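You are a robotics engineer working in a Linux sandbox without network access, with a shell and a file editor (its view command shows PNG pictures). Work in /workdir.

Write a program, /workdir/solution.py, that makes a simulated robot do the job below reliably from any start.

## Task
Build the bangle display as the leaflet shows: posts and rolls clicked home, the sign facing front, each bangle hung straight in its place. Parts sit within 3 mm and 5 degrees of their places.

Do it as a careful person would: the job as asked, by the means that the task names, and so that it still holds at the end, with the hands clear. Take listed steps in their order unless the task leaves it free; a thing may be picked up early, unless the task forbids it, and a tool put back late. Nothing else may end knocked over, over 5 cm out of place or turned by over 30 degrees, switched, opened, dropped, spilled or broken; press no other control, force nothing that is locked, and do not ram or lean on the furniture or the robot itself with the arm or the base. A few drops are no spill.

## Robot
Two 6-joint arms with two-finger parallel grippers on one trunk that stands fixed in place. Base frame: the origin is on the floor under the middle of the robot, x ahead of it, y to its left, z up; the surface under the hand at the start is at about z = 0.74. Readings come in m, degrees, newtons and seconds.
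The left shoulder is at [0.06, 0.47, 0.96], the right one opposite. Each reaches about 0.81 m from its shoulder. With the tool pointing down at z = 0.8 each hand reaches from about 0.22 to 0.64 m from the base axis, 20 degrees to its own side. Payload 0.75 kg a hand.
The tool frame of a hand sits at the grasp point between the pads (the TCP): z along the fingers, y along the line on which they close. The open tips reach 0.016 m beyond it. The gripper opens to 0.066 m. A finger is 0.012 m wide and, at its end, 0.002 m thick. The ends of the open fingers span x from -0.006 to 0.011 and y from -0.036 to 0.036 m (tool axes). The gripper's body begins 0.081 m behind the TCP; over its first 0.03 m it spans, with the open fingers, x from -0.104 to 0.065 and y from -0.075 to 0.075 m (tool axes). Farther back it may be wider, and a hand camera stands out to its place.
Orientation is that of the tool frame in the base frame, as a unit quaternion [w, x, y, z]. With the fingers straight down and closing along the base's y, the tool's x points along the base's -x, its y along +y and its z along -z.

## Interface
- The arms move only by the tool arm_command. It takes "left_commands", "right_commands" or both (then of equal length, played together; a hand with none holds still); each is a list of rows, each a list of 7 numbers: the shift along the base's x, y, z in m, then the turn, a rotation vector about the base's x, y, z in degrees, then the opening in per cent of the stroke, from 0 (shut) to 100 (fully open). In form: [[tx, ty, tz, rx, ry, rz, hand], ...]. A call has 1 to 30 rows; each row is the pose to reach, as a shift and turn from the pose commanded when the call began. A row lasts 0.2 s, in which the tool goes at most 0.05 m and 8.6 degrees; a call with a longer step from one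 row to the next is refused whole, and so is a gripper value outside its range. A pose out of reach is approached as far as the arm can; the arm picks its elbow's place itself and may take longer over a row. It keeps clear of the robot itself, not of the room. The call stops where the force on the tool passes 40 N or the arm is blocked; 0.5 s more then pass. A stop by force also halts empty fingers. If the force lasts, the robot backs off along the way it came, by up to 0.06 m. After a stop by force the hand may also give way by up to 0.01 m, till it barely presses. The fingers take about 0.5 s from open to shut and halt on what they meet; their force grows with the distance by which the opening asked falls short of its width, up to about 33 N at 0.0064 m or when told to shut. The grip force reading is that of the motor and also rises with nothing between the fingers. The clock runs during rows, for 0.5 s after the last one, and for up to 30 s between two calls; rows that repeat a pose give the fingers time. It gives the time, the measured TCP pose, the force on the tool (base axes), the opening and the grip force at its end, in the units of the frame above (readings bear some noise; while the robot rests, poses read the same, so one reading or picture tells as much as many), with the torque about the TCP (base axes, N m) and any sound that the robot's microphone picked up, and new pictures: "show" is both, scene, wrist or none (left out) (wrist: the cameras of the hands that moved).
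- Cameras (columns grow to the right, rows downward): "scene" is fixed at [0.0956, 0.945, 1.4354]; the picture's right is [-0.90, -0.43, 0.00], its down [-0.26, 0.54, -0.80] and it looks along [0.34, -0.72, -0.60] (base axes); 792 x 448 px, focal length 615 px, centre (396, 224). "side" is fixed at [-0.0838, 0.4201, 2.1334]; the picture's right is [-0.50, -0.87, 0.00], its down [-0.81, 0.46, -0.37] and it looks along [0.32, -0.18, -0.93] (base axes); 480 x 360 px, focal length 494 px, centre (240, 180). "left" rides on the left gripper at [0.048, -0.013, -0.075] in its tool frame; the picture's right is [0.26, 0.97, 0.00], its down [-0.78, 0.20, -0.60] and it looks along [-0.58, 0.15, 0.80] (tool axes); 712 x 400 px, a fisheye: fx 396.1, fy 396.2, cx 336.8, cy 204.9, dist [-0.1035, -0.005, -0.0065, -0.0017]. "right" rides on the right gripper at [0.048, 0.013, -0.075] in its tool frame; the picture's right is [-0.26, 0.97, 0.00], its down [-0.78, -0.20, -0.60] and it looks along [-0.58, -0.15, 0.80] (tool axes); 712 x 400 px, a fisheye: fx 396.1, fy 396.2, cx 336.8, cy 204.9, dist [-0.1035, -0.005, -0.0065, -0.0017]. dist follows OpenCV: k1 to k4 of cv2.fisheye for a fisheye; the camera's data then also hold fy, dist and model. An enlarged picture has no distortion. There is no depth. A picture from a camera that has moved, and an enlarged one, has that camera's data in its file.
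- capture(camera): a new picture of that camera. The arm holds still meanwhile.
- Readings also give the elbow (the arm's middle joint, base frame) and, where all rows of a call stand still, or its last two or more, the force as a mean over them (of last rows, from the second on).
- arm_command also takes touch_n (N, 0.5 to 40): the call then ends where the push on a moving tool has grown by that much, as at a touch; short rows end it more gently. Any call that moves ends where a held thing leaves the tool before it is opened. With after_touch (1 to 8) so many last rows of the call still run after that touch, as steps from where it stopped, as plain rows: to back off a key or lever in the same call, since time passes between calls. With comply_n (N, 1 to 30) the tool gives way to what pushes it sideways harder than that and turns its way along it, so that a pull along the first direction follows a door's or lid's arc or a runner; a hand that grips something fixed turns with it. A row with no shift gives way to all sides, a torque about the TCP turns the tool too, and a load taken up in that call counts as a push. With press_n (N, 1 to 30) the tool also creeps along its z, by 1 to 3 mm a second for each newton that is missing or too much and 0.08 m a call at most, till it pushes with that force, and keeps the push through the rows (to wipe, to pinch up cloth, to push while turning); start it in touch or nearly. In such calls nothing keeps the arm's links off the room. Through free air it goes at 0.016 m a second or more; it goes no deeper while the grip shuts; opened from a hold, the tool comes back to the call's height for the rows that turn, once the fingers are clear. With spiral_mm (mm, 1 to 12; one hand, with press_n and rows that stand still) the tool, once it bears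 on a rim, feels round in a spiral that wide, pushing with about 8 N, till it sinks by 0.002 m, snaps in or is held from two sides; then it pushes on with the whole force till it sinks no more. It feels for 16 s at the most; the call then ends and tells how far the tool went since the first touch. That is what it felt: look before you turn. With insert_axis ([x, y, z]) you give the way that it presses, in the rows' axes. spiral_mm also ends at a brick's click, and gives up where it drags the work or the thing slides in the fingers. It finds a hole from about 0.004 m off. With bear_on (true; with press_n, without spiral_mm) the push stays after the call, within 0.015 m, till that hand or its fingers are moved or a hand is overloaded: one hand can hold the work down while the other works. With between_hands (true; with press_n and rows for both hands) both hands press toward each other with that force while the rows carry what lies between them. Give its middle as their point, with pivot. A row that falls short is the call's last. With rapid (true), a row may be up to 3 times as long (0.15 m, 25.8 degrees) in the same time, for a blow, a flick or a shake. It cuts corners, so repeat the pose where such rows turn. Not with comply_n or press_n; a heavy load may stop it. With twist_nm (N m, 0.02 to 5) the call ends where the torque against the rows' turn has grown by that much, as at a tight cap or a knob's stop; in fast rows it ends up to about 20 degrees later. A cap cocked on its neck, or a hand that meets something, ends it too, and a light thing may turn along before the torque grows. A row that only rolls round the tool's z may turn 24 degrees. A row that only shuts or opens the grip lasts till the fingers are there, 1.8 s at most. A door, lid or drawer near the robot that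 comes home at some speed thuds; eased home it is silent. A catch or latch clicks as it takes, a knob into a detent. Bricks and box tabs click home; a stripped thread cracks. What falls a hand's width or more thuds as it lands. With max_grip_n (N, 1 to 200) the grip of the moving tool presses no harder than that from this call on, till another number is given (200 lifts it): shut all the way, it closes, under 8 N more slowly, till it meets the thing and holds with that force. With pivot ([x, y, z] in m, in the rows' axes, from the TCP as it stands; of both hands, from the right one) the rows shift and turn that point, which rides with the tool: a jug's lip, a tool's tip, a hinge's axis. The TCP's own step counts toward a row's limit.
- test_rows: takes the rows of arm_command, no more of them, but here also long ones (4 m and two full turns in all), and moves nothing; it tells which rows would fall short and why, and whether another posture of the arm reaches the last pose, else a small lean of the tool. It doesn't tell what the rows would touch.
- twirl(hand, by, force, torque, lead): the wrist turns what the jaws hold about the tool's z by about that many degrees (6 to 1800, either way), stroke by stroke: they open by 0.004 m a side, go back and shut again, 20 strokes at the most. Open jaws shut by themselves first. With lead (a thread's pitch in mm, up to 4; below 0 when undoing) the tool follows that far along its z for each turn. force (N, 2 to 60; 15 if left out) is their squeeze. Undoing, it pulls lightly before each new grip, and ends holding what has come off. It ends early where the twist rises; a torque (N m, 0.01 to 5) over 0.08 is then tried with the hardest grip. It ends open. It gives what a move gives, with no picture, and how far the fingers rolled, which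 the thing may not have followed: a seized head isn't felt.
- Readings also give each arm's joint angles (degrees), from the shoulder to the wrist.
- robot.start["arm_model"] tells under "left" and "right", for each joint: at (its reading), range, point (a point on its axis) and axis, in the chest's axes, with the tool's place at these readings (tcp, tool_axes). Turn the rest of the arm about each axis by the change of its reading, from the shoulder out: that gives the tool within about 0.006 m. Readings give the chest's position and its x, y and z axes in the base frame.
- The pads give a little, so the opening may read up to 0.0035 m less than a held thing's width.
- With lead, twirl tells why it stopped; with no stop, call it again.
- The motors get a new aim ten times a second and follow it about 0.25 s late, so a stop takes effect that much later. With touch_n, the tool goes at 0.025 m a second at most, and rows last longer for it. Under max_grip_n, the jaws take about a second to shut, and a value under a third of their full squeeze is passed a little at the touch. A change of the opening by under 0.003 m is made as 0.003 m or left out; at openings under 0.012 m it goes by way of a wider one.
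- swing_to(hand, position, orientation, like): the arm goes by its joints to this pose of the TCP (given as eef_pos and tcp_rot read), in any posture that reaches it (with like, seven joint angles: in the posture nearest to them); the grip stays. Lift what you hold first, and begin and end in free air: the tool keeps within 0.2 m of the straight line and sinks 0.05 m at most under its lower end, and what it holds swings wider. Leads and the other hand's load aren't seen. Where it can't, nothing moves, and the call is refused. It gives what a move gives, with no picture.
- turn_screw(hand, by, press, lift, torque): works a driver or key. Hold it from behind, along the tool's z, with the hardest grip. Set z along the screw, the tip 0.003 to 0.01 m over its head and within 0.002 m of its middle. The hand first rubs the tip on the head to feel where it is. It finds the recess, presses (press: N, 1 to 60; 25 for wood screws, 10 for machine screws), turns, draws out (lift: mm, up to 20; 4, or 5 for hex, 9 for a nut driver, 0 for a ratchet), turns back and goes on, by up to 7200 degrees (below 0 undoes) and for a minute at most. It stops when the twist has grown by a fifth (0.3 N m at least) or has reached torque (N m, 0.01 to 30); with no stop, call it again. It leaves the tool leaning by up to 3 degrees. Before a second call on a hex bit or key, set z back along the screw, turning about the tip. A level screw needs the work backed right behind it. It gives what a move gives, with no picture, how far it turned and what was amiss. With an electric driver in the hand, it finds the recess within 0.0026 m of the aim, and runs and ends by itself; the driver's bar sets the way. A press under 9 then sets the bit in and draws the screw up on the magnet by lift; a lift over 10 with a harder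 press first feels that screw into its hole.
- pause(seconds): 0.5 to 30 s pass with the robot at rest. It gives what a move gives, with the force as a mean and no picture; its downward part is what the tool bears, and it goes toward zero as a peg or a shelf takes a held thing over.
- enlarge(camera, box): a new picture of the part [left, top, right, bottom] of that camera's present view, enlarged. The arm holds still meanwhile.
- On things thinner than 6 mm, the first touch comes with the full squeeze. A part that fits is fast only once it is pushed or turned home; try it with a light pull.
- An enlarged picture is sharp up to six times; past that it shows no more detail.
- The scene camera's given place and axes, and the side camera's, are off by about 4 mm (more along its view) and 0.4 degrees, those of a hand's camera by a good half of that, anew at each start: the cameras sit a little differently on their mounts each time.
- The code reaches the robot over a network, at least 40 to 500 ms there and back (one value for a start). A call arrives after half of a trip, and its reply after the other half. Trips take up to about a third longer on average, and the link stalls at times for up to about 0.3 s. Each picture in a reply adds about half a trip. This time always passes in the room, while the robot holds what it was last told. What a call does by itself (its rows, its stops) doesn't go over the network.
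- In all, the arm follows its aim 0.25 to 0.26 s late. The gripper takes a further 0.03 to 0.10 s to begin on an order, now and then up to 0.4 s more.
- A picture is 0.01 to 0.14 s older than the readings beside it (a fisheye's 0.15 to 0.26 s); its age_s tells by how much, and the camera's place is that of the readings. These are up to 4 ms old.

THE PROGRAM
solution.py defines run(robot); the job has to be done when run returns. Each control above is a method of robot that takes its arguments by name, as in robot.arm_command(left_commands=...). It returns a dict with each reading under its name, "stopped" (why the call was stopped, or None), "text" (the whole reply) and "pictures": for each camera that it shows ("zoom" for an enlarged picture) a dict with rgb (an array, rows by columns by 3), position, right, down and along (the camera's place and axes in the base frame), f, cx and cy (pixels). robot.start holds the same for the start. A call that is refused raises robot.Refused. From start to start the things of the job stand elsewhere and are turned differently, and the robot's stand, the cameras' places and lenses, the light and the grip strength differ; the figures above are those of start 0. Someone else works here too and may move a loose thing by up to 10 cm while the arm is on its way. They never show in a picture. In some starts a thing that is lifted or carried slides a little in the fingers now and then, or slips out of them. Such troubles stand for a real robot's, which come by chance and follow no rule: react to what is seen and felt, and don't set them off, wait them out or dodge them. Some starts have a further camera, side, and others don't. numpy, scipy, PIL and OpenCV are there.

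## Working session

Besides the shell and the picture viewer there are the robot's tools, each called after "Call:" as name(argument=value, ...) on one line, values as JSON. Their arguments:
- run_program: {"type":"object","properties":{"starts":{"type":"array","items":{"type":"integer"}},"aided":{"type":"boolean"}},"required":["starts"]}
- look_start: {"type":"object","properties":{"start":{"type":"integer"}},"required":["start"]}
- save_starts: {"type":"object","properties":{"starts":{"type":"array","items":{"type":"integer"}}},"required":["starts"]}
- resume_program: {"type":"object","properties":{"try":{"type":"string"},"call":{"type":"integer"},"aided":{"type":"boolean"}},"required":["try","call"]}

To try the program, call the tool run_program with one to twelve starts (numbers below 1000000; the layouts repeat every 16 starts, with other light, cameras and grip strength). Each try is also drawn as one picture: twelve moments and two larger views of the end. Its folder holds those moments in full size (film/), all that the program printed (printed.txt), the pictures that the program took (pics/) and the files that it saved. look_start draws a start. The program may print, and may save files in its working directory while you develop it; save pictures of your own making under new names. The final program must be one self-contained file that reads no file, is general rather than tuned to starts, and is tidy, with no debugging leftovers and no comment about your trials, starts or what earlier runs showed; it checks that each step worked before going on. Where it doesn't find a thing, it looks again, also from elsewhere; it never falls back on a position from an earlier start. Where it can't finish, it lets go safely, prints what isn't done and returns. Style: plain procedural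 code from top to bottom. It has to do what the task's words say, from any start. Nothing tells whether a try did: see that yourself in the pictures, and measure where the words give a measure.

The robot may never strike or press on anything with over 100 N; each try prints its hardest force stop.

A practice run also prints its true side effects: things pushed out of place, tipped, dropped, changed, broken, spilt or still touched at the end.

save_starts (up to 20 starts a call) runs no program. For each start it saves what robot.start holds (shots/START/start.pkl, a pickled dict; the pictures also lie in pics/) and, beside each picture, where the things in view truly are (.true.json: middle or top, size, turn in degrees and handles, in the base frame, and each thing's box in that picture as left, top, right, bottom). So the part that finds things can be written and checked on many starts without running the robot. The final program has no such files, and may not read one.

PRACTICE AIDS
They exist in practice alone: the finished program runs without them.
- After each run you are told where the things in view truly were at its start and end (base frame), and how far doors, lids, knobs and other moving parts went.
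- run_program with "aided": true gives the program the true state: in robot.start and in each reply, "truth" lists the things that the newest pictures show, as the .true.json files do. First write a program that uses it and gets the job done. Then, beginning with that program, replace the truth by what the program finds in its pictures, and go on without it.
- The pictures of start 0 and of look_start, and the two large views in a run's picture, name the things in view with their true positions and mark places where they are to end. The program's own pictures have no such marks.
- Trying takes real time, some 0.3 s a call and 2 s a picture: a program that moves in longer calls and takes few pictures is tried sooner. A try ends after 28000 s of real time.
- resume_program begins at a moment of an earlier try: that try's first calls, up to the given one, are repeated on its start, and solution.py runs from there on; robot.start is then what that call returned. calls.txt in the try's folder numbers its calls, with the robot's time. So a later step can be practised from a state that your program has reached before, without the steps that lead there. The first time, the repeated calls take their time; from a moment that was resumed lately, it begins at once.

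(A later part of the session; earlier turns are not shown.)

```bash
cd /workdir && cat src/a_head.py src/b_shapes.py src/c_arm.py
```

```text
"""Builds the bangle display: sign, posts, rolls, then the four bangles."""
import cv2
import numpy as np
from scipy.spatial import ConvexHull
from scipy.spatial.transform import Rotation

# ---------------------------------------------------------------- poses

X, Y, Z = np.eye(3)
MM, DEG = 0.001, np.pi / 180
RANDOM = np.random.default_rng(0)


class Setback(Exception):
    """A step did not come off as planned."""


def pose(R=np.eye(3), p=(0, 0, 0)):
    T = np.zeros(np.broadcast_shapes(np.shape(R)[:-2], np.shape(p)[:-1]) + (4, 4))
    T[..., :3, :3], T[..., :3, 3], T[..., 3, 3] = R, p, 1
    return T


def shift(*p):
    return pose(p=p)


def turn(vector):
    return Rotation.from_rotvec(vector).as_matrix()


def about(axis, angle):
    """Turns about x, y or z (0, 1 or 2) by one angle or many."""
    R, i, j = np.zeros(np.shape(angle) + (3, 3)), (axis + 1) % 3, (axis + 2) % 3
    R[..., axis, axis], R[..., i, i], R[..., j, i] = 1, np.cos(angle), np.sin(angle)
    R[..., j, j], R[..., i, j] = R[..., i, i], -R[..., j, i]
    return R


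def random_turns(count):
    return Rotation.from_quat(RANDOM.normal(size=(count, 4))).as_matrix()


def turn_of(R):
    return Rotation.from_matrix(R[:3, :3]).as_rotvec()


def inverse(T):
    R = np.swapaxes(T[..., :3, :3], -1, -2)
    return pose(R, -(R @ T[..., :3, 3:])[..., 0])


def carry(T, points):
    """The points as placed by one pose, or by each of many."""
    return np.asarray(points) @ np.swapaxes(T[..., :3, :3], -1, -2) + (T[:3, 3] if T.ndim == 2 else T[..., None, :3, 3])


def unit(v):
    return v / (np.linalg.norm(v, axis=-1, keepdims=True) + 1e-12)


def axes(y, z):
    z = unit(np.asarray(z, float))
    x = unit(np.cross(y, z))
    return np.stack([x, np.cross(z, x), z], -1)


def moved(T, offset):
    return pose(T[..., :3, :3], T[..., :3, 3] + offset)


def twisted(T, twist, pivot):
    """T shifted by twist[:3] and turned by twist[3:] about the pivot, all in base axes."""
    R = turn(twist[3:])
    return pose(R @ T[:3, :3], pivot + twist[:3] + R @ (T[:3, 3] - pivot))


def twist_between(A, B, pivot=None):
    pivot = A[:3, 3] if pivot is None else pivot
    D = B @ inverse(A)
    return np.r_[carry(D, pivot) - pivot, turn_of(D)]


def apart(A, B):
    twist = twist_between(A, B)
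    return np.linalg.norm(twist[:3]), np.linalg.norm(twist[3:])


def between(A, B, share):
    return twisted(A, twist_between(A, B) * share, A[:3, 3])


def spread(metres, radians):
    return np.diag(np.r_[np.ones(3) * metres, np.ones(3) * radians] ** 2)


def score(entry):
    return entry[0]


def ramp(value, low, high):
    return np.clip((value - low) / (high - low), 0, 1)

# ---------------------------------------------------------------- shapes (given in mm)

TABLE = 0.74
RING, TUBE, ROLL = 0.034, 0.0048, 0.013


def solid(corners, colour):
    """A convex solid: its edges, the two faces at each edge, all its face planes and its box."""
    corners = np.asarray(corners, float) * MM
    hull = ConvexHull(corners)
    planes = hull.equations
    edges = np.array([(face[k - 1], face[k - 2], i, j)
                      for i, (face, beside) in enumerate(zip(hull.simplices, hull.neighbors))
                      for k, j in enumerate(beside) if j > i and planes[i, :3] @ planes[j, :3] < 0.99999])
    return dict(kind="solid", colour=colour, a=corners[edges[:, 0]], b=corners[edges[:, 1]],
                one=planes[edges[:, 2]], other=planes[edges[:, 3]], planes=np.unique(planes.round(7), axis=0),
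                centre=(corners.max(0) + corners.min(0)) / 2, half=np.ptp(corners, axis=0) / 2)


def slab(levels, colour="black"):
    """Levels: height, from x, to x, from y, to y."""
    return solid([(x, y, z) for z, x0, x1, y0, y1 in levels for x in (x0, x1) for y in (y0, y1)], colour)


def block(levels, colour="black"):
    """Levels: height, size along x, size along y."""
    return slab([(z, -a / 2, a / 2, -b / 2, b / 2) for z, a, b in levels], colour)


def box(x0, x1, y0, y1, z0, z1):
    return slab([(z0, x0, x1, y0, y1), (z1, x0, x1, y0, y1)])


def hole(x, a, b, z, facing=1):
    rim = np.array([(x - a / 2, -b / 2, z), (x + a / 2, -b / 2, z), (x + a / 2, b / 2, z), (x - a / 2, b / 2, z)]) * MM
    return dict(kind="hole", a=rim, b=np.roll(rim, -1, 0), facing=facing)


def post(a, b, length):
    return [block([(0, a - 3, b - 3), (2, a, b), (length - 10, a, b)], "wood"),
            block([(length - 10, a - 5, b - 4), (length - 2, a - 5, b - 4), (length, a - 8, b - 7)], "wood")]


def roll(colour, a, b):
    around = np.arange(24) * 15 * DEG
    bar = [(r * np.cos(t), y, 25 + r * np.sin(t)) for y, r in ((-80, 11), (-78, 13), (78, 13), (80, 11)) for t in around]
    return [solid(bar, colour), block([(0, 23.5, 29.7), (14, 23.5, 29.7)], "wood"), hole(0, a - 4.4, b - 3.4, 0, -1)]


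def bangle(colour):
    return [dict(kind="ring", colour=colour, middle=about(1, np.arange(48) * 7.5 * DEG) @ X * RING,
                 centre=np.zeros(3), half=np.array([RING, 0, RING]) + TUBE)]


def beads_in(shapes, extra=0.0):
    """Balls (x, y, z, radius) that fill the shapes."""
    beads = []
    for shape in shapes:
        if shape["kind"] == "ring":
            beads += [(*p, TUBE + extra) for p in shape["middle"][::2]]
        elif shape["kind"] == "solid":
            radius = shape["half"].min()
            rows = [np.linspace(c - h + radius, c + h - radius, int(np.ceil((h - radius) / radius * 1.3 - 0.1)) + 1)
                    for c, h in zip(shape["centre"], shape["half"])]
            beads += [(x, y, z, radius + extra) for x in rows[0] for y in rows[1] for z in rows[2]]
    return np.array(beads)


def finger_beads(side):
    beads = []
    for z in (14.8, 12, 8.5, 4, -2, -9, -17, -27, -38, -50, -64):
        x0, x1, y0, y1 = (np.interp(-z, -FINGER[:, 0], FINGER[:, k]) for k in range(1, 5))
        radius = (y1 - y0) / 2
        beads += [(x, side * (y0 + radius), z, radius) for x in np.linspace(x0 + radius, x1 - radius, 3)]
    return np.array(beads) * MM


def distance(shape, points):
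    if shape["kind"] == "ring":
        return np.hypot(np.hypot(points[:, 0], points[:, 2]) - RING, points[:, 1]) - TUBE
    beyond = abs(points - shape["centre"]) - shape["half"]
    return np.maximum(np.linalg.norm(beyond.clip(0), axis=1) + beyond.max(1).clip(max=0),
                      (points @ shape["planes"][:, :3].T + shape["planes"][:, 3]).max(1))


def clearance(centres, radii, things, enough=0.03):
    """For each set of beads, how far it stays off the things, which are pairs of shapes and pose."""
    least = np.full(len(centres), enough)
    middles = centres.mean(1)
    spans = (np.linalg.norm(centres - middles[:, None], axis=2) + radii).max(1, initial=0) + enough
    for shapes, T in things:
        back = inverse(T)
        for shape in shapes:
            if shape["kind"] == "hole":
                continue
            sets = np.flatnonzero((abs(carry(back, middles) - shape["centre"]) - shape["half"]).max(1) < spans)
            if len(sets):
                local = carry(back, centres[sets])
                i, j = np.nonzero((abs(local - shape["centre"]) - shape["half"]).max(2) < radii + enough)
                np.minimum.at(least, sets[i], distance(shape, local[i, j]) - radii[j])
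    return least


# Parts are given as they stand in the display: x to the back, y to the left, z up.
SHAPES = {
    "plinth": [block([(0, 140, 170), (24, 140, 170)], "marble"),
               hole(-54, 12.8, 81, 24), hole(-20, 14.6, 18.7, 24), hole(45, 16.6, 24.7, 24)],
    "leaflet": [slab([(0, -96.5, 96.5, -210, 210), (265, 38, 41, -210, 210)], "marble")],
    "sign": [block([(0, 12, 80), (40, 12, 80)], "purple")],
    "tall post": post(16, 24, 175),
    "short post": post(14, 18, 100),
    "black roll": roll("black", 14, 18),
    "cream roll": roll("cream", 16, 24),
    **{colour + " bangle": bangle(colour) for colour in ("blue", "orange", "green", "pink")},
}
BEADS = {name: beads_in(shapes) for name, shapes in SHAPES.items()}

# The leaflet's steps in order: each part, what carries it, and its seat on that.
HANG = 0.025 + ROLL + TUBE - RING
STEPS = {
    "sign": ("plinth", (-0.054, 0, 0.010)),
    "short post": ("plinth", (-0.020, 0, 0.010)),
    "tall post": ("plinth", (0.045, 0, 0.010)),
    "black roll": ("short post", (0, 0, 0.090)),
    "cream roll": ("tall post", (0, 0, 0.165)),
    "blue bangle": ("black roll", (0, -0.047, HANG)),
    "orange bangle": ("black roll", (0, 0.047, HANG)),
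    "green bangle": ("cream roll", (0, -0.047, HANG)),
    "pink bangle": ("cream roll", (0, 0.047, HANG)),
}
FITS = ["short post", "tall post", "black roll", "cream roll"]    # the parts that snap home

# The robot: a shut finger as slab levels, the rest of the hand, the arm's links and its stand.
FINGER = np.array([(15.5, -2, 10, 0, 1.4), (-12, -11.5, 15.5, 2.3, 13.5), (-35, -19.7, 20, 4.3, 23.5),
                   (-48, -25, 30, 5.5, 26), (-62, -20, 24, 7, 26), (-74, -18, 21, 7, 26)])
FINGERS = {side: [slab(FINGER[a:b] * [1, 1, 1, side, side]) for a, b in ((0, 3), (2, 6))] for side in (-1, 1)}
BODY = [box(-30, 30, -77, 77, -106, -74), box(-110, -38, -27, 27, -143, -93), box(28, 68, -27, 27, -104, -68),
        box(-40, 40, -40, 40, -228, -104)]
LINK = [box(-35, 35, -35, 35, -30, 320)]
STAND = [box(-200, 185, -700, 700, 600, 835), box(-20, 140, 390, 550, 835, 1000), box(-20, 140, -550, -390, 835, 1000)]
CLUTTER = [box(330, 700, -700, 0, 0, 150)]    # the far corner, from the plinth, where other things are kept
BODY_BEADS = beads_in(BODY, 0.007)
FINGER_BEADS = np.r_[finger_beads(-1), finger_beads(1)]


# ---------------------------------------------------------------- the arms

OTHER = {"left": "right", "right": "left"}
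SIDE = {"left": 1, "right": -1}
SHOULDER = {hand: np.array([0.06, 0.47 * side, 0.96]) for hand, side in SIDE.items()}
UPPER, CRANK, FORE, REACH = np.hypot(0.05955, 0.3), np.arctan2(0.05955, 0.3), 0.3, 0.1997
LOW = np.array([-168, -95, 5, -168, -98, -168]) * DEG
HIGH = np.array([168, 67, 160, 168, 112, 168]) * DEG
FRICTION = np.array([0.26, 0.73, 0.52, 0.2, 0.2, 0.36]) * DEG
PLAY = np.array([0.07, 0.07, 0.07, 0.3, 0.25, 0.3]) * DEG
RUN_UP = np.array([0.2, 0.3, 0.3, 0.7, 0.6, 0.7]) * DEG
DROOP = np.array([0, 0.185, 0.185, 1.2, 1.0, 0]) * DEG
STIFFNESS = np.array([43, 265, 227, 10.4, 37, 10.4])
OPEN = 0.066

ARM = {}       # for each hand: its posture, command, calibration and load
PLACES = {}    # the pose of each thing that has been found
BUILT = []     # the plinth and the parts that sit in their places
STATE = {}     # the table's colour for each camera, the calibration's doubt, the part at hand, how many fits have snapped


def chain(hand, q):
    """A point on each joint, each joint's axis and the tool's pose, for one posture or many."""
    q = np.moveaxis(q, -1, 0)
    waist = about(2, q[0])
    fore = waist @ about(1, q[1] + q[2])
    rolled = fore @ about(2, q[3])
    R = rolled @ about(1, q[4]) @ about(2, q[5])
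    elbow = SHOULDER[hand] + (waist @ about(1, q[1] + CRANK))[..., 2] * UPPER
    shoulder, wrist = SHOULDER[hand] + 0 * elbow, elbow + fore[..., 2] * FORE
    points = np.stack([shoulder, shoulder, elbow, wrist, wrist, wrist], -2)
    lines = np.stack([waist[..., 2], waist[..., 1], waist[..., 1], fore[..., 2], rolled[..., 1], R[..., 2]], -2)
    return points, lines, pose(R, wrist + R[..., 2] * REACH)


def unchain(hand, T):
    """Both postures of the wrist for each tool pose; not a number where it is out of reach."""
    x, y, z = np.moveaxis(T[..., :3, 3] - T[..., :3, 2] * REACH - SHOULDER[hand], -1, 0)
    span, rise, waist = np.sqrt(x * x + y * y + z * z), np.arctan2(np.hypot(x, y), z), np.arctan2(y, x)
    span = np.where((span > 0.1) & (span < UPPER + FORE), span, np.nan)
    upper = rise - np.arccos((UPPER ** 2 + span ** 2 - FORE ** 2) / (2 * UPPER * span))
    fore = rise + np.arccos((FORE ** 2 + span ** 2 - UPPER ** 2) / (2 * FORE * span))
    M = about(1, -fore) @ about(2, -waist) @ T[..., :3, :3]
    return np.stack([np.stack([waist, upper - CRANK, fore - upper + CRANK,
                               np.arctan2(s * M[..., 1, 2], s * M[..., 0, 2]), s * np.arccos(M[..., 2, 2].clip(-1, 1)),
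                               np.arctan2(s * M[..., 2, 1], -s * M[..., 2, 0])], -1) for s in (1, -1)], -2)


def tool(hand, q=None):
    """Where the tool truly is at a posture, by the calibration."""
    arm = ARM[hand]
    return arm["base"] @ chain(hand, (arm["q"] if q is None else q) + arm["offsets"])[2]


def postures(hand, T):
    q = unchain(hand, inverse(ARM[hand]["base"]) @ T) - ARM[hand]["offsets"]
    fine = ((q > LOW) & (q < HIGH)).all(-1) & (q[..., 2] > CRANK + 10 * DEG)
    return np.where(fine[..., None], q, np.nan)


def posture(hand, T, near):
    """The posture for that pose which follows on from the one given."""
    q = postures(hand, T)
    gaps = np.nan_to_num(abs(q - near).max(1), nan=9)
    if gaps.min() > 50 * DEG:
        raise Setback("a pose is out of reach")
    return q[gaps.argmin()]


def levers(hand, q, point):
    """The twist about the point that each joint gives, as columns."""
    points, lines, _ = chain(hand, q)
    return np.c_[np.cross(lines, point - points), lines].T


def sag(hand, q):
    points, lines, T = chain(hand, q)
    loads = ((0.8, points[1:3].mean(0), 2), (0.6, points[2:4].mean(0), 3), (0.7, points[3] + 0.07 * T[:3, 2], 5))
    return DROOP * sum((np.cross(place - points, -9.81 * mass * Z) * lines).sum(1) * (np.arange(6) < joints)
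                       for mass, place, joints in loads)


def holder_of(name):
    return next((hand for hand, arm in ARM.items() if arm["held"] == name), None)


def read_tool(reply, hand):
    w, x, y, z = reply[hand + "_tcp_rot"]
    return pose(Rotation.from_quat([x, y, z, w]).as_matrix(), reply[hand + "_eef_pos"])


def note(reply):
    """Takes over the readings of a reply."""
    for hand, arm in ARM.items():
        s = -SIDE[hand]
        q = np.radians(reply[hand + "_joint angles"])[[0, 1, 3, 4, 5, 6]] * [s, 1, 1, s, 1, s]
        T = read_tool(reply, hand)
        J = levers(hand, q, T[:3, 3]) * np.repeat([1, 0.2], 3)[:, None]
        miss = twist_between(chain(hand, q)[2], T) * np.repeat([1, 0.2], 3)
        arm["q"] = q + np.linalg.solve(J.T @ J + 0.002 * np.eye(6), J.T @ miss)
        arm["width"], arm["force"] = reply[hand + "_width"], np.array(reply[hand + "_contact_force"])
        if arm["held"]:
            PLACES[arm["held"]] = tool(hand) @ inverse(arm["grasp"])
    sounds = " ".join(line for line in reply["text"].splitlines() if line.startswith("heard"))
    STATE["snaps"] += sounds.count("snap") - sounds.count("pop")


def check(hand, reply):
    """Raises a setback if the move was stopped or the load is gone."""
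    arm = ARM[hand]
    note(reply)
    if reply["stopped"]:
        arm["aim"], arm["adrift"] = arm["q"], True
    for each in ARM.values():
        if each["held"] and each["width"] < 0.003:
            each["held"], name = None, each["held"]
            PLACES.pop(name, None)
            raise Setback(f"the {name} slipped out")
    if reply["stopped"]:
        raise Setback(f"the {hand} arm was stopped: {reply['stopped']}")


def play(robot, hand, aims, opening=None):
    """Commands these postures, one a row, in as many calls as it takes."""
    arm = ARM[hand]
    arm["opening"] = arm["opening"] if opening is None else float(np.clip(opening, 0, OPEN))
    steps = [arm["aim"]]
    for aim in aims:
        metres, radians = apart(chain(hand, steps[-1])[2], chain(hand, aim)[2])
        steps += list(np.linspace(steps[-1], aim, int(max(metres / 0.044, radians / (7.8 * DEG))) + 2)[1:])
    while len(steps) > 1:
        start, rows = chain(hand, steps[0])[2], []
        for aim in steps[1:31]:
            twist = twist_between(start, chain(hand, aim)[2])
            rows.append([*map(float, twist[:3]), *map(float, twist[3:] / DEG), 100 * arm["opening"] / OPEN])
            if np.linalg.norm(twist[3:]) > 150 * DEG:
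                break
        steps = steps[len(rows):]
        try:
            reply = robot.arm_command(**{hand + "_commands": rows})
        except robot.Refused as refusal:
            raise Setback(f"a move was refused: {refusal}")
        arm["aim"] = steps[0]
        check(hand, reply)


def swing(robot, hand, q):
    """Goes by the joints to a posture, which also fixes the commanded pose anew."""
    aim, s = q - sag(hand, q), -SIDE[hand]
    T = chain(hand, aim)[2]
    like = np.insert(aim * [s, 1, 1, s, 1, s] / DEG, 2, 0)
    try:
        reply = robot.swing_to(hand=hand, position=T[:3, 3].tolist(), like=like.tolist(),
                               orientation=np.roll(Rotation.from_matrix(T[:3, :3]).as_quat(), 1).tolist())
    except robot.Refused as refusal:
        raise Setback(f"a swing was refused: {refusal}")
    ARM[hand].update(aim=aim, adrift=False)
    check(hand, reply)


def led(hand, path):
    """The commands that keep the arm on a path, leading each joint by its friction and sag."""
    arm, aims = ARM[hand], []
    for before, q in zip(path, path[1:]):
        arm["way"] = np.where(abs(q - before) > 0.004 * DEG, np.sign(q - before), arm["way"])
        lead = FRICTION * arm["way"] - sag(hand, q) + arm["trim"]
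        aims += [q + lead] if aims else [before + lead, q + lead]
    return aims + aims[-1:]


def pressing(hand, q, point, force):
    """What to add to a command so that the arm bears on the point with that force."""
    return levers(hand, q, point)[:3].T @ force / STIFFNESS


def line(hand, q, T, step):
    """Postures along the straight way from a posture to a tool pose."""
    start, path = tool(hand, q), [q]
    metres, radians = apart(start, T)
    for share in np.linspace(0, 1, int(max(metres, radians * 0.15) / step) + 2)[1:]:
        path.append(posture(hand, between(start, T, share), path[-1]))
    return path


def glide(robot, hand, T, step=0.008, opening=None):
    path = line(hand, ARM[hand]["q"], T, step)
    play(robot, hand, led(hand, path), opening)
    return path[-1]


def ease(robot, hand, T, way, within, short=0.0, grasp=pose()):
    """Brings the tool, or the part in that grasp, to a pose along a direction.

    The command is trimmed that far short of the pose, where nothing touches yet. Every joint comes
    from the same side each time, so that its friction holds it back alike.
    """
    arm, stop = ARM[hand], moved(T, -short * way)
    q = posture(hand, stop @ grasp, arm["q"])
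    onward = posture(hand, moved(stop @ grasp, 0.005 * way), q) - q
    start = q - np.where(onward < 0, -1, 1) * np.maximum(abs(onward), RUN_UP)
    for _ in range(6):
        run_up = line(hand, arm["q"], tool(hand, start), 0.008)
        play(robot, hand, led(hand, run_up + list(np.linspace(start, q, 5))))
        miss = twist_between(tool(hand) @ inverse(grasp), stop)
        metres = np.linalg.norm(miss[:3] - 0.3 * way * (miss[:3] @ way))
        if metres < within and np.linalg.norm(miss[3:]) < (0.2 + 500 * within) * DEG:
            break
        arm["trim"] = (arm["trim"] + 0.7 * (q - arm["q"])).clip(-DEG, DEG)
    if metres > within + 0.003:
        raise Setback(f"something holds the {hand} hand back")
    if short:
        path = line(hand, q, T @ grasp, 0.002)
        play(robot, hand, led(hand, path))
        return path[-1]
    return q


def grip(robot, hand, opening):
    play(robot, hand, [ARM[hand]["aim"]] * 3, opening)
```

```bash
cd /workdir && cat src/d_vision.py
```

```text
# ---------------------------------------------------------------- fitting shapes to pictures

# Ranges of greenness, warmth and lightness (logarithms), each taken against the table's.
COLOURS = {
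    "marble": ((-0.25, -0.065), (-0.22, 0.33), (-0.75, 2)),
    "cream": ((-0.25, -0.055), (-0.08, 0.40), (-0.70, 2)),
    "black": ((-0.28, -0.055), (-0.30, 0.30), (-5, -0.40)),
    "sheen": ((-0.28, -0.045), (-0.30, 0.33), (-5, 0.15)),
    "wood": ((-0.18, 0.10), (0.33, 1.05), (-2, 2)),
    "purple": ((-2, -0.30), (-0.60, -0.03), (-3, 2)),
    "pink": ((-2, -0.30), (0.0, 1.20), (-3, 2)),
    "orange": ((-0.45, 0.55), (0.90, 5), (-3, 2)),
    "green": ((0.17, 3), (-0.10, 1.70), (-3, 2)),
    "blue": ((-0.20, 0.35), (-3, -0.26), (-3, 2)),
    "table": ((-0.05, 0.10), (-0.28, 0.28), (-3, 2)),
}
PATTERNED = ("purple", "pink", "orange", "green", "blue")


def prepare(picture, table_colour=None):
    """Adds the colour layers; returns the table's colour, against which they are taken."""
    rgb = picture["rgb"].astype(np.float32)
    r, g, b = np.moveaxis(np.log(cv2.GaussianBlur(rgb, (0, 0), 0.6) + 6), 2, 0)
    tone = np.dstack([g - (r + b) / 2, r - b, (r + g + b) / 3])
    table = (tone[..., 0] > 0.09) & (tone[..., 0] < 0.35) & (abs(tone[..., 1]) < 0.45) & (tone[..., 2] > 4)
    if table.mean() > 0.04 or table_colour is None:
        table_colour = np.median(tone[table], axis=0) if table.any() else np.array([0.13, 0, 5])
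    picture["tone"] = tone - table_colour.astype(np.float32)
    picture["lab"] = cv2.cvtColor(rgb / 255, cv2.COLOR_RGB2Lab)
    picture["layers"] = {}
    return table_colour


def layer(picture, colour, far=0.4):
    """How much each pixel looks like that colour, from 0 to 1; letters and odd strands seen that far off are filled in."""
    gap = int(0.003 * picture["f"] / far) if colour in PATTERNED else 0
    if (colour, gap) not in picture["layers"]:
        like = 1
        for k, ((low, high), soft) in enumerate(zip(COLOURS[colour], (0.025, 0.08, 0.2))):
            value = picture["tone"][..., k]
            like = like * ramp(value, low - soft, low + soft) * ramp(-value, -high - soft, -high + soft)
        if gap:
            like = cv2.morphologyEx(like, cv2.MORPH_CLOSE, cv2.getStructuringElement(cv2.MORPH_ELLIPSE, (2 * gap + 1,) * 2))
        picture["layers"][colour, gap] = like.astype(np.float32)
    return picture["layers"][colour, gap]


def project(picture, points):
    x, y, z = np.moveaxis(carry(inverse(picture["T"]), points), -1, 0)
    if "dist" in picture:
        off = np.maximum(np.hypot(x, y), 1e-9)
        angle = np.arctan2(off, z)
        bent = np.minimum(angle, 1.2) ** 2
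        scale = angle * np.polyval(np.r_[picture["dist"][::-1], 1], bent) / off
    else:
        scale = 1 / np.maximum(z, 1e-3)
    return np.stack([picture["cx"] - 0.5 + picture["f"] * scale * x,
                     picture["cy"] - 0.5 + picture.get("fy", picture["f"]) * scale * y], -1)


def sample(image, pixels, outside=0):
    pixels = pixels.astype(np.float32).reshape((-1, pixels.shape[-2], 2) if pixels.ndim > 2 else (-1, 1, 2))
    return cv2.remap(image, pixels[..., 0], pixels[..., 1], cv2.INTER_LINEAR, borderValue=outside)


def screened(shape, eye, points, margin):
    """Which of the points lie behind the shape, grown by the margin, as seen from the eye (or each from its own)."""
    if shape["kind"] == "hole":
        return np.zeros(len(points), bool)
    rays = points - eye
    if shape["kind"] == "ring":
        ahead = shape["middle"][:, None] - eye
        along = (ahead * rays).sum(2) / (rays ** 2).sum(1)
        miss = np.linalg.norm(along[..., None] * rays - ahead, axis=2)
        return ((miss < TUBE + margin) & (along > 0) & (along < 1 - 2 * TUBE / np.linalg.norm(rays, axis=1))).any(0)
    normals, offsets = shape["planes"][:, :3], shape["planes"][:, 3]
    slope = rays @ normals.T
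    meet = (margin - eye @ normals.T - offsets) / np.where(abs(slope) < 1e-12, 1e-12, slope)
    return np.where(slope < 0, meet, 0).max(1).clip(0) < np.where(slope >= 0, meet, 1).min(1).clip(max=1)


def in_sight(eye, points, things, margin):
    seen, eye = np.ones(len(points), bool), np.broadcast_to(eye, points.shape)
    for shapes, T in things:
        eyes, local = carry(inverse(T), eye), carry(inverse(T), points)
        for shape in shapes:
            if shape["kind"] != "hole":
                rays, ahead = local - eyes, shape["centre"] - eyes
                along = ((ahead * rays).sum(1) / (rays ** 2).sum(1)).clip(0, 1)
                near = seen & (np.linalg.norm(along[:, None] * rays - ahead, axis=1) < np.linalg.norm(shape["half"]) + 0.01)
                if near.any():
                    seen[near] = ~screened(shape, eyes[near], local[near], margin)
    return seen


def unhidden(picture, things, grow):
    """1 for the pixels that none of the things covers."""
    covered = np.zeros(picture["rgb"].shape[:2], np.uint8)
    for shapes, T in things:
        for shape in shapes:
            if shape["kind"] == "ring":
                thick = 2 * TUBE * picture["f"] / np.linalg.norm(T[:3, 3] - picture["T"][:3, 3])
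                pixels = project(picture, carry(T, shape["middle"])).clip(-3000, 3000).astype(np.int32)
                cv2.polylines(covered, [pixels], True, 1, int(thick) + 1)
            elif shape["kind"] == "solid":
                points = carry(T, np.linspace(shape["a"], shape["b"], 8).reshape(-1, 3))
                points = points[unit(points - picture["T"][:3, 3]) @ picture["T"][:3, 2] > 0.2]
                if len(points):
                    cv2.fillConvexPoly(covered, cv2.convexHull(project(picture, points).astype(np.int32)), 1)
    return 1 - cv2.dilate(covered, np.ones((2 * int(grow * picture["f"]) + 1,) * 2)).astype(np.float32)


def outline(shape, eye, step):
    """Points on the shape's visible edges, the way each runs, the way out, and which are folds."""
    if shape["kind"] == "ring":
        middle = shape["middle"]
        way = unit(np.roll(middle, -1, 0) - np.roll(middle, 1, 0))
        out = unit(np.cross(way, middle - eye))
        keep = np.tile(abs((way * unit(middle - eye)).sum(1)) < 0.97, 2)
        points, out = np.r_[middle + TUBE * out, middle - TUBE * out], np.r_[out, -out]
        return points[keep], np.r_[way, way][keep], out[keep], np.zeros(keep.sum(), bool)
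    if shape["kind"] == "hole":
        keep = np.full(4, (eye[2] - shape["a"][0, 2]) * shape["facing"] > 0.15 * np.linalg.norm(eye - shape["a"][0]))
        out, fold = np.cross(Z, shape["b"] - shape["a"]), ~keep
        step = step / 2
    else:
        one, other = (shape[k][:, :3] @ eye + shape[k][:, 3] > 0 for k in ("one", "other"))
        fold = one & other & ((shape["one"][:, :3] * shape["other"][:, :3]).sum(1) < 0.3)
        keep, out = fold | (one ^ other), shape["one"][:, :3] + shape["other"][:, :3]
    a, b = shape["a"][keep], shape["b"][keep]
    marks = np.r_[0, np.cumsum(np.linalg.norm(b - a, axis=1))]
    at = np.arange(step / 2, marks[-1], step)
    k = np.searchsorted(marks, at) - 1
    way = unit(b - a)[k]
    return a[k] + way * (at - marks[k])[:, None], way, out[keep][k], fold[keep][k]


def edge_profiles(picture, group, others, reach):
    """For points on the group's edges: how much the picture looks like that edge, across it.

    group and others are lists of (shapes, pose); the others only screen the group.
    """
    eye = picture["T"][:3, 3]
    across = np.arange(-reach - 3, reach + 3.01, 0.5)
    found = []
    for shapes, T in group:
        far = round(np.linalg.norm(eye - T[:3, 3]) * 25 + 0.5) / 25
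        step = max(far * 3.5 / picture["f"], 0.0012)
        for shape in shapes:
            points, way, out, fold = outline(shape, carry(inverse(T), eye), step)
            points, way, out = carry(T, points), way @ T[:3, :3].T, out @ T[:3, :3].T
            if not len(points):
                continue
            keep = sample(picture["free"], project(picture, points)).ravel() > 0.99
            keep[keep] = in_sight(eye, points[keep], group, -0.0002) & in_sight(eye, points[keep], others, 0.0015)
            if not keep.any():
                continue
            points, way, out, fold = points[keep], way[keep], out[keep], fold[keep]
            pixel = project(picture, points)
            along = unit(project(picture, points + 1e-4 * way) - pixel)
            normal = along[:, ::-1] * [1, -1]
            normal *= np.sign(((project(picture, points + 1e-4 * out) - pixel) * normal).sum(1))[:, None]
            coarse = max(1, 0.0005 * picture["f"] / far) if shape["kind"] == "ring" else 1
            line = pixel[:, None] + coarse * across[:, None] * normal[:, None]
            own = layer(picture, "sheen" if shape.get("colour") == "black" else shape.get("colour", "table"), far)
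            image = 50 * cv2.GaussianBlur(own, (0, 0), 0.7 * coarse) if shape["kind"] == "ring" else picture["lab"]
            shade = np.atleast_3d(sum(sample(image, line + k * coarse * along[:, None]) for k in (-1.3, 0, 1.3)) / 3)
            change = (shade[:, 8:-4] + shade[:, 7:-5] - shade[:, 5:-7] - shade[:, 4:-8]) / 2
            strength = np.linalg.norm(change * [1, 1.3, 1.3][:change.shape[2]], axis=2)
            if shape["kind"] == "hole":
                trust = (change[..., 0] < 0) * 1.0
            else:
                like = sample(own, line)
                inside = np.maximum(like[:, :-12], like[:, 2:-10])
                beyond = np.minimum(like[:, 12:], like[:, 10:-2])
                trust = np.where(fold[:, None], 0.5 * np.minimum(inside, beyond),
                                 (0.1 + 0.9 * inside) * (1 - 0.6 * beyond))
            trust = trust * (sample(picture["free"], line)[:, 6:-6] > 0.5)
            found.append((points, pixel, normal / coarse, strength, trust * strength / (strength + 5), fold))
    return [np.concatenate(column) for column in zip(*found)]


def edge_slopes(picture, points, pixel, normal, pivot):
    """How far each edge point goes across its edge, in pixels, for each part of a twist."""
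    pull = np.stack([((project(picture, points + 1e-5 * e) - pixel) * normal).sum(1) / 1e-5 for e in np.eye(3)], 1)
    return np.hstack([pull, np.cross(points - pivot, pull)])


def best_twist(scores, slopes, middle, doubt, reach):
    """The twist that lays most points on edges, by a random search that narrows down."""
    rows, width = np.arange(len(scores))[:, None], scores.shape[1]
    root, weigh = np.linalg.cholesky(doubt), np.linalg.inv(doubt)
    tries = middle + RANDOM.normal(size=(1200, 6)) @ root.T * 1.2
    tries[0] = 0
    for blur in (reach / 4, reach / 6, reach / 9, reach / 14, reach / 20):
        wide = cv2.dilate(scores.astype(np.float32), np.ones((1, 2 * int(blur) + 1)))
        wide = np.pad(cv2.GaussianBlur(wide, (8 * int(blur + 1) + 1, 1), 1 + blur), ((0, 0), (1, 1)))
        place = (2 * slopes @ tries.T + width / 2 + 1).astype(int).clip(0, width + 1)
        merit = wide[rows, place].mean(0) - 0.002 * (((tries - middle) @ weigh) * (tries - middle)).sum(1)
        best = tries[np.argsort(-merit)[:30]]
        scatter = np.linalg.inv(weigh * 3 + slopes.T @ slopes / len(slopes) / (0.5 * blur + 0.3) ** 2)
        tries = np.r_[best, np.repeat(best, 20, 0) + RANDOM.normal(size=(600, 6)) @ np.linalg.cholesky(scatter).T]
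    return best[0]


def fit(pictures, group, others, doubt, pivot):
    """Moves the group as a whole onto its edges in the pictures.

    doubt is the covariance of its twist about the pivot. Returns the motion, the share of the
    outline that was found, and the doubt that is left.
    """
    motion, reach, left, share = pose(), max(40, round(0.065 * pictures[0]["f"])), doubt, 0.0
    weigh = np.linalg.inv(doubt)
    for stage in range(5):
        placed = [(shapes, motion @ T) for shapes, T in group]
        centre = carry(motion, pivot)
        parts = []
        for picture in pictures:
            found = edge_profiles(picture, placed, others + picture["screens"], reach)
            if found:
                parts.append([edge_slopes(picture, *found[:3], centre), *found[3:]])
        if sum(len(part[0]) for part in parts) < 10:
            return pose(), 0.0, doubt
        slopes, strength, scores, fold = (np.concatenate(column) for column in zip(*parts))
        back = -twist_between(pose(), motion, pivot)
        if stage < 2:
            search = doubt if stage == 0 else doubt / 6
            width = float(np.clip(2.5 * np.sqrt(((slopes @ search) * slopes).sum(1).mean()), 5, reach))
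            few = slice(None, None, len(slopes) // 350 + 1)
            twist = best_twist(scores[few], slopes[few], back if stage == 0 else back / 3, search, width)
            reach = round(reach / 3) if stage == 0 else 4
        else:
            across = np.arange(-reach, reach + 0.01, 0.5)[1:-1]
            peak = (strength[:, 1:-1] >= strength[:, :-2]) & (strength[:, 1:-1] > strength[:, 2:])
            rows = np.arange(len(slopes))
            k = (peak * scores[:, 1:-1] * np.exp(-0.5 * (across / 2) ** 2)).argmax(1)
            a, b, c = (strength[rows, k + i] for i in range(3))
            gap = across[k] + 0.25 * np.clip((a - c) / np.minimum(a - 2 * b + c, -1e-6), -1, 1)
            trust = scores[rows, k + 1] * peak[rows, k]
            twist = np.zeros(6)
            for _ in range(5):
                miss = gap - slopes @ twist
                weight = trust / (1 + (miss / 1.2) ** 2) ** 2
                known = slopes.T @ (slopes * weight[:, None]) * 0.5
                left = np.linalg.inv(known + weigh)
                twist = left @ (slopes.T @ (weight * gap) * 0.5 + weigh @ back)
            share = ((abs(miss) < 1.5) & (trust > 0.2))[~fold].mean() if not fold.all() else 0.0
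        motion = twisted(motion, twist, centre)
    return motion, share, left
```

```bash
cd /workdir && cat src/e_plan.py
```

```text
# ---------------------------------------------------------------- ways through the room

TRAVEL = np.array([0.6, 0.6, 0.45, 0.2, 0.25, 0.15])    # metres moved for each radian of each joint
PARK = {hand: np.array([-12 * side, -22, 108, 0, 75, 0]) * DEG for hand, side in SIDE.items()}


def hand_things(T, opening):
    return [(BODY, T)] + [(FINGERS[side], T @ shift(0, side * opening / 2, 0)) for side in (-1, 1)]


def arm_things(hand, q=None):
    arm = ARM[hand]
    points, lines, _ = chain(hand, arm["q"] if q is None else q)
    links = [(LINK, pose(axes(lines[1], points[k + 1] - points[k]), points[k])) for k in (1, 2)]
    return hand_things(tool(hand, q), arm["width"]) + links


def room(*left_out):
    """All that stands about, but for the arms and the things named."""
    things = [(STAND, pose())] + [(SHAPES[name], T) for name, T in PLACES.items() if name not in left_out]
    return things + ([(CLUTTER, pose(p=PLACES["plinth"][:3, 3]))] if "plinth" in PLACES else [])


def hand_beads(T, opening):
    """Middles and radii of the beads that fill a hand at each pose, opened that wide."""
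    beads = np.r_[FINGER_BEADS, BODY_BEADS]
    sides = np.r_[np.sign(FINGER_BEADS[:, 1]), np.zeros(len(BODY_BEADS))]
    return carry(T, beads[:, :3] + np.reshape(opening, (-1, 1, 1)) / 2 * sides[:, None] * Y), beads[:, 3]


def arm_clearance(hand, q, opening, things, load=None):
    """How far the arm, with a load (name, grasp), stays off the things and off the table at each posture."""
    T = tool(hand, q)
    centres, radii = hand_beads(T, opening)
    if load:
        beads = BEADS[load[0]]
        centres, radii = np.concatenate([centres, carry(T @ inverse(load[1]), beads[:, :3])], 1), np.r_[radii, beads[:, 3]]
    points = chain(hand, q)[0]
    fore = points[:, 2:3] + np.linspace(0, 0.85, 6)[:, None] * (points[:, 3:4] - points[:, 2:3])
    return (np.minimum(clearance(centres, radii, things), clearance(fore, np.full(6, 0.045), things)),
            (centres[..., 2] - radii).min(1) - TABLE)


def strain(q):
    """How unfit each posture is for fine work: near a joint's end, stretched out or with a straight wrist."""
    room_left = np.minimum(q - LOW, HIGH - q) / DEG
    cost = ((np.interp(room_left, (0, 6, 14), (8, 1, 0))).sum(-1) + np.interp(q[..., 2] / DEG, (28, 42, 58), (12, 1, 0))
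            + np.interp(abs(q[..., 4]) / DEG, (8, 28), (4, 0)) + np.interp(abs(q[..., 3]) / DEG, (60, 170), (0, 1.5))
            + 0.3 * abs(q[..., 5]) / np.pi)
    return np.nan_to_num(cost, nan=np.inf)


def lane_postures(hand, lanes):
    """For each lane of tool poses: the strain of its better posture, and the postures along it."""
    cost, q = np.full(len(lanes), np.inf), np.zeros(lanes.shape[:2] + (6,))
    near = np.flatnonzero(np.isfinite(postures(hand, lanes[:, 0])[..., 0]).any(1))
    both = postures(hand, lanes[near])
    costs = np.where(np.ptp(both, axis=1).max(-1) < 45 * DEG, strain(both).max(1), np.inf)
    cost[near], q[near] = costs.min(1), both[np.arange(len(near)), :, costs.argmin(1)]
    return cost, q


def between_postures(a, b, step):
    return np.linspace(a, b, int(np.linalg.norm((b - a) * TRAVEL) / step) + 2)


def way_to(hand, goal, opening):
    """Postures, joined by straight moves of the joints, that lead to the goal without touching anything."""
    arm = ARM[hand]
    things = room(arm["held"]) + arm_things(OTHER[hand])
    load = (arm["held"], arm["grasp"]) if arm["held"] else None

    def margin(q):
        return np.minimum(*arm_clearance(hand, q, opening, things, load))

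    ends = np.array([arm["q"], goal])
    tight = margin(ends)

    def free(a, b):
        q = between_postures(a, b, 0.012)
        away = np.linalg.norm((q[:, None] - ends) * TRAVEL, axis=2)
        return (margin(q) >= (tight - 0.002 + 0.12 * away).min(1).clip(max=0.022)).all()

    if free(*ends):
        return list(ends)
    trees = [[[end]] for end in ends]
    for count in range(1500):
        grown, other = trees[count % 2], trees[1 - count % 2]
        wish = ends[0] + RANDOM.uniform(-0.1, 1.1) * (ends[1] - ends[0]) + RANDOM.normal(size=6) * 0.45 - np.eye(6)[1] * 0.35
        branch = min(grown, key=lambda path: np.linalg.norm((path[-1] - wish) * TRAVEL))
        step = wish.clip(LOW, HIGH) - branch[-1]
        tip = branch[-1] + step * min(1, RANDOM.uniform(0.03, 0.25) / np.linalg.norm(step * TRAVEL))
        if not free(branch[-1], tip):
            continue
        grown.append(branch + [tip])
        facing = min(other, key=lambda path: np.linalg.norm((path[-1] - tip) * TRAVEL))
        if free(tip, facing[-1]):
            path = (grown[-1] + facing[::-1])[::1 - 2 * (count % 2)]
            short = path[:1]
            while len(path) > 1:
                k = next((k for k in range(len(path) - 1, 1, -1) if free(path[0], path[k])), 1)
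                path = path[k:]
                short.append(path[0])
            return short
    raise Setback(f"no free way for the {hand} arm")


def go(robot, hand, goal, opening=None):
    """Takes the arm to a posture through free air; the fingers change only once it is there."""
    arm = ARM[hand]
    arm["trim"] = np.zeros(6)
    for _ in range(3):
        corners = way_to(hand, goal, arm["width"])
        path = corners[:1]
        for a, b in zip(corners, corners[1:]):
            steps = between_postures(a, b, 0.03)
            path += [(steps[0] + steps[1]) / 2, *steps[1:-1], (steps[-2] + steps[-1]) / 2, b]
        play(robot, hand, led(hand, path))
        if arm["adrift"] or abs(arm["q"] - goal).max() > 6 * DEG:
            swing(robot, hand, goal)
        if abs(arm["q"] - goal).max() < 10 * DEG:
            if opening is not None and abs(opening - arm["opening"]) > 0.003:
                grip(robot, hand, opening)
            return
    raise Setback(f"the {hand} arm does not get there")


def park(robot, hand):
    if abs(ARM[hand]["q"] - PARK[hand]).max() > 8 * DEG or ARM[hand]["opening"] < OPEN:
        go(robot, hand, PARK[hand], OPEN)


# ---------------------------------------------------------------- grasps

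STANDOFF, LIFT, PASSING = 0.045, 0.04, 5.0


def kind_of(name):
    return name.split()[-1]


def bites(name):
    """Where fingers may close on a part (mm): middle, closing line, way in, width, how far the tips go past, cost."""
    around = about(1, np.arange(24) * 15 * DEG)
    if kind_of(name) == "bangle":
        return [((-34, 0, 0), R @ X, R @ Y, 9.6, past, cost + (0.8 if 0.1 < abs(R[0, 0]) < 0.99 else 0))
                for R in about(2, np.array([-60, -30, -15, 0, 15, 30, 60, 90]) * DEG) for past, cost in ((4, 0.3), (8, 0))]
    if kind_of(name) == "roll":
        return [((0, y, 25), R @ X, R @ Z, 26, 8, y / 14) for R in around for y in (0, 12, 26, 42, 58)]
    if kind_of(name) == "post":
        a, b, length = SHAPES[name][0]["half"] * 2 / MM
        return [((0, 0, z), line, way, width, depth / 2 - 1 + more, cost + abs(z - 0.6 * length) / 40 - more / 20)
                for line, way, width, depth, cost in ((Y, X, b, a, 0.3), (X, Y, a, b, 0.5))
                for z in np.linspace(22, length - 12, 7) for more in (0, 6)]
    return ([((0, y, 30), X, -Z, 12, 7, abs(y) / 20) for y in (-20, 0, 20)] + [((0, 0, 10), X, Z, 12, 7, 2)]
            + [((0, 28 * s, 28), X, -s * Y, 12, 7, 2) for s in (-1, 1)]
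            + [((0, y, 20), Z, s * X, 40, 5, 2) for s in (-1, 1) for y in (-24, 0, 24)])


def grasps_of(name):
    """Tool poses in the part's frame, with the width that each closes on and its cost."""
    found = []
    for middle, line, way, width, past, cost in bites(name):
        for lean in np.array([-56, -42, -28, -14, 0, 14, 28, 42, 56]) * DEG:
            pad = np.array([4, 0, 15.5 - (past - 6 * abs(np.sin(lean))) / np.cos(lean)])
            for R in (axes(s * line, turn(line * lean) @ way) for s in (1, -1)):
                found.append((pose(R, (middle - R @ pad) * MM), width * MM, cost + 1.6 * lean ** 2))
    grasps, widths, costs = map(np.array, zip(*found))
    fine = clearance(*hand_beads(grasps, widths + 0.008), [(SHAPES[name], pose())]) > 0.0022
    return grasps[fine], widths[fine], costs[fine]


def likenesses(name):
    """The turns that leave a part as it was."""
    halves = pose(about(2, np.array([0] if name == "sign" else [0, np.pi])))
    if kind_of(name) != "bangle":
        return halves
    return (halves[:, None] @ pose(about(1, np.arange(24) * 15 * DEG))).reshape(-1, 4, 4)


def seat(name):
    carrier, place = STEPS[name]
    if kind_of(name) == "bangle":
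        return pose(PLACES["plinth"][:3, :3], carry(PLACES[carrier], (0, place[1], 0.025)) + (HANG - 0.025) * Z)
    return PLACES[carrier] @ shift(*place)


def leaning(side, x, y, z, back, over):
    """The sign against its seat: its lowest corner shifted by so many mm, the rest leant back and over it."""
    corner = np.array([0.006, 0.04 * side, 0])
    return twisted(pose(), np.r_[np.array([x, y * side, z]) * MM, -side * over * DEG, back * DEG, 0], corner)


def lead_in(name):
    """Poses against a part's seat, through which it is brought there."""
    if kind_of(name) == "bangle":
        return [shift(0, y * np.sign(STEPS[name][1][1]), 0.011) for y in (0.058, 0.028, 0)] + [pose()]
    if name == "sign":
        return [shift(0, 0, 0.05)] + [leaning(side, -2.5, -4, z, 6, 7) for side in (-1, 1) for z in (28, 12)] + [pose()]
    return [shift(0, 0, z) for z in (0.05, 0.033, 0.017, 0)]


def way_out(name):
    """Offsets along which a part is taken from where it is: off the roll that it is threaded on, else straight up."""
    for rail in ("black roll", "cream roll"):
        if kind_of(name) == "bangle" and rail in BUILT:
            x, y, z = carry(inverse(PLACES[rail]), PLACES[name][:3, 3]) - 0.025 * Z
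            if np.hypot(x, z) < RING - ROLL and abs(y) < 0.09:
                way = [(-x, np.sign(y) * far, -0.004 - z) for far in np.linspace(0, 0.108 - abs(y), 3)]
                return list(way @ PLACES[rail][:3, :3].T)
    return [LIFT * Z]


def backed(T, by):
    return T @ shift(0, 0, -by)


def rate(hand, name, T, grasps, widths, placing):
    """The cost of taking a part at T, or of placing it there, with each grasp; its best likeness and postures."""
    turns = likenesses(name)
    at = (T @ turns[:, None] @ grasps).reshape(-1, 4, 4)
    widths = np.tile(widths, len(turns))
    if placing:
        lane = [(T @ step @ inverse(T) @ at, widths) for step in lead_in(name)]
        lane += [(backed(at, by), widths + 0.014) for by in (0, 0.02, STANDOFF)]
    else:
        lane = [(backed(at, STANDOFF), 0 * widths + OPEN)] + [(moved(at, offset), widths) for offset in way_out(name)]
        lane += [(backed(at, by), np.minimum(widths + 0.022, OPEN)) for by in (0.02, 0)]
    cost, q = lane_postures(hand, np.stack([poses for poses, _ in lane], 1))
    tightest, things = np.full(len(at), 0.03), room(name)
    for k in range(len(lane))[::-1]:
        live = np.flatnonzero(np.isfinite(cost))
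        gap, height = arm_clearance(hand, q[live, k], lane[k][1][live], things)
        tightest[live] = np.minimum(tightest[live], gap)
        cost[live[(gap < 0.002) | (height < -0.0005)]] = np.inf
    cost = (cost + 4 * ramp(-tightest, -0.010, -0.002)).reshape(len(turns), -1)
    best = cost.argmin(0)
    return cost.min(0), turns[best], q.reshape(len(turns), len(grasps), -1, 6)[best, np.arange(len(grasps))]


def second_grasps(name, first, width, grasps, widths, costs, count):
    """The cheapest grasps (cost, tool pose, width) that the other hand can add to the first one."""
    turns = likenesses(name)[::2 if kind_of(name) == "bangle" else 1]
    order = np.argsort(costs)[:count]
    order = order[np.isfinite(costs[order])]
    seconds = (turns[:, None] @ grasps[order]).reshape(-1, 4, 4)
    widths, costs = np.tile(widths[order], len(turns)), np.tile(costs[order], len(turns))
    gaps = np.full(len(seconds), 0.03)
    for ours, theirs, opening in ((0, 0, widths + 0.022), (0, STANDOFF, OPEN + 0 * widths), (0.025, 0, widths)):
        live = np.flatnonzero((gaps > 0.005) & (seconds[:, :3, 2] @ first[:3, 2] < 0.35))
        gaps[np.setdiff1d(np.arange(len(gaps)), live)] = 0
        gaps[live] = np.minimum(gaps[live], clearance(*hand_beads(backed(seconds[live], theirs), opening[live]),
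                                                      hand_things(backed(first, ours), width + 0.016)))
    costs = np.where(gaps > 0.005, costs + 3 * ramp(-gaps, -0.016, -0.005), np.inf)
    return [(costs[k], seconds[k], widths[k]) for k in np.argsort(costs) if np.isfinite(costs[k])]


def meeting(name, giver, first, second):
    """Cost and postures (giver's, taker's at its standoff) to pass a part, over the table before the plinth."""
    taker = OTHER[giver]
    middle = np.array([np.clip(PLACES["plinth"][0, 3] - 0.14, 0.33, 0.44), 0, 0.98])
    turns = random_turns(1500)
    parts = pose(turns, middle + RANDOM.uniform(-1, 1, (1500, 3)) * [0.03, 0.1, 0.07] - turns @ first[:3, 3])
    cost, ours = lane_postures(giver, np.stack([parts @ first, parts @ backed(first, STANDOFF)], 1))
    more, theirs = lane_postures(taker, np.stack([parts @ backed(second, STANDOFF), parts @ second], 1))
    cost += more
    for k in np.argsort(cost)[:25]:
        if np.isfinite(cost[k]):
            links = arm_things(giver, ours[k, 0])[-2:]
            gaps = (arm_clearance(giver, ours[k], OPEN, room(name), (name, first))
                    + arm_clearance(taker, theirs[k], OPEN, room(name) + links))
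            if np.min(gaps) > 0.022:
                return cost[k], ours[k, 0], theirs[k, 0]
    return np.inf, None, None


def placing_costs(name):
    grasps, widths, costs = grasps_of(name)
    return grasps, widths, costs, {hand: costs + rate(hand, name, seat(name), grasps, widths, True)[0] for hand in SIDE}


def choose_pick(name):
    """The hand, grasp, width and standoff posture for taking a part, with an eye to how it will go on from there."""
    grasps, widths, costs, onward = placing_costs(name)
    choices = []
    for hand in SIDE:
        taking, turns, q = rate(hand, name, PLACES[name], grasps, widths, False)
        taking += RANDOM.uniform(0, 0.3, len(taking)) + STATE["misses"] * RANDOM.uniform(0, 0.6, len(taking))
        total = taking + np.minimum(onward[hand], costs + 4 * PASSING)
        for k in np.argsort(taking + 0.4 * costs)[:60]:
            least = taking[k] + 0.4 * costs[k] + PASSING
            if least + onward[OTHER[hand]].min() < total.min():
                seconds = second_grasps(name, grasps[k], widths[k], grasps, widths, onward[OTHER[hand]], 60)
                total[k] = min([total[k]] + [least + cost for cost, _, _ in seconds[:1]])
        k = total.argmin()
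        choices.append((total[k], hand, turns[k] @ grasps[k], widths[k], q[k, 0]))
    cost, *choice = min(choices, key=score)
    if not np.isfinite(cost):
        raise Setback(f"no grasp reaches the {name}")
    return choice


def choose_pass(name, giver):
    """The other hand's grasp and width, and both postures, for passing a part on."""
    grasps, widths, costs, onward = placing_costs(name)
    first, width = ARM[giver]["grasp"], ARM[giver]["width"]
    onward = np.minimum(onward[OTHER[giver]], costs + 4 * PASSING + RANDOM.uniform(0, 6, len(costs)))
    choices = []
    for cost, second, second_width in second_grasps(name, first, width, grasps, widths, onward, 400)[:40]:
        if choices and cost > min(choice[0] for choice in choices) - 0.5:
            break
        more, ours, theirs = meeting(name, giver, first, second)
        choices.append((cost + more, second, second_width, ours, theirs))
    cost, *choice = min(choices, key=score, default=(np.inf,))
    if not np.isfinite(cost):
        raise Setback(f"no way to pass the {name} on")
    return choice
```

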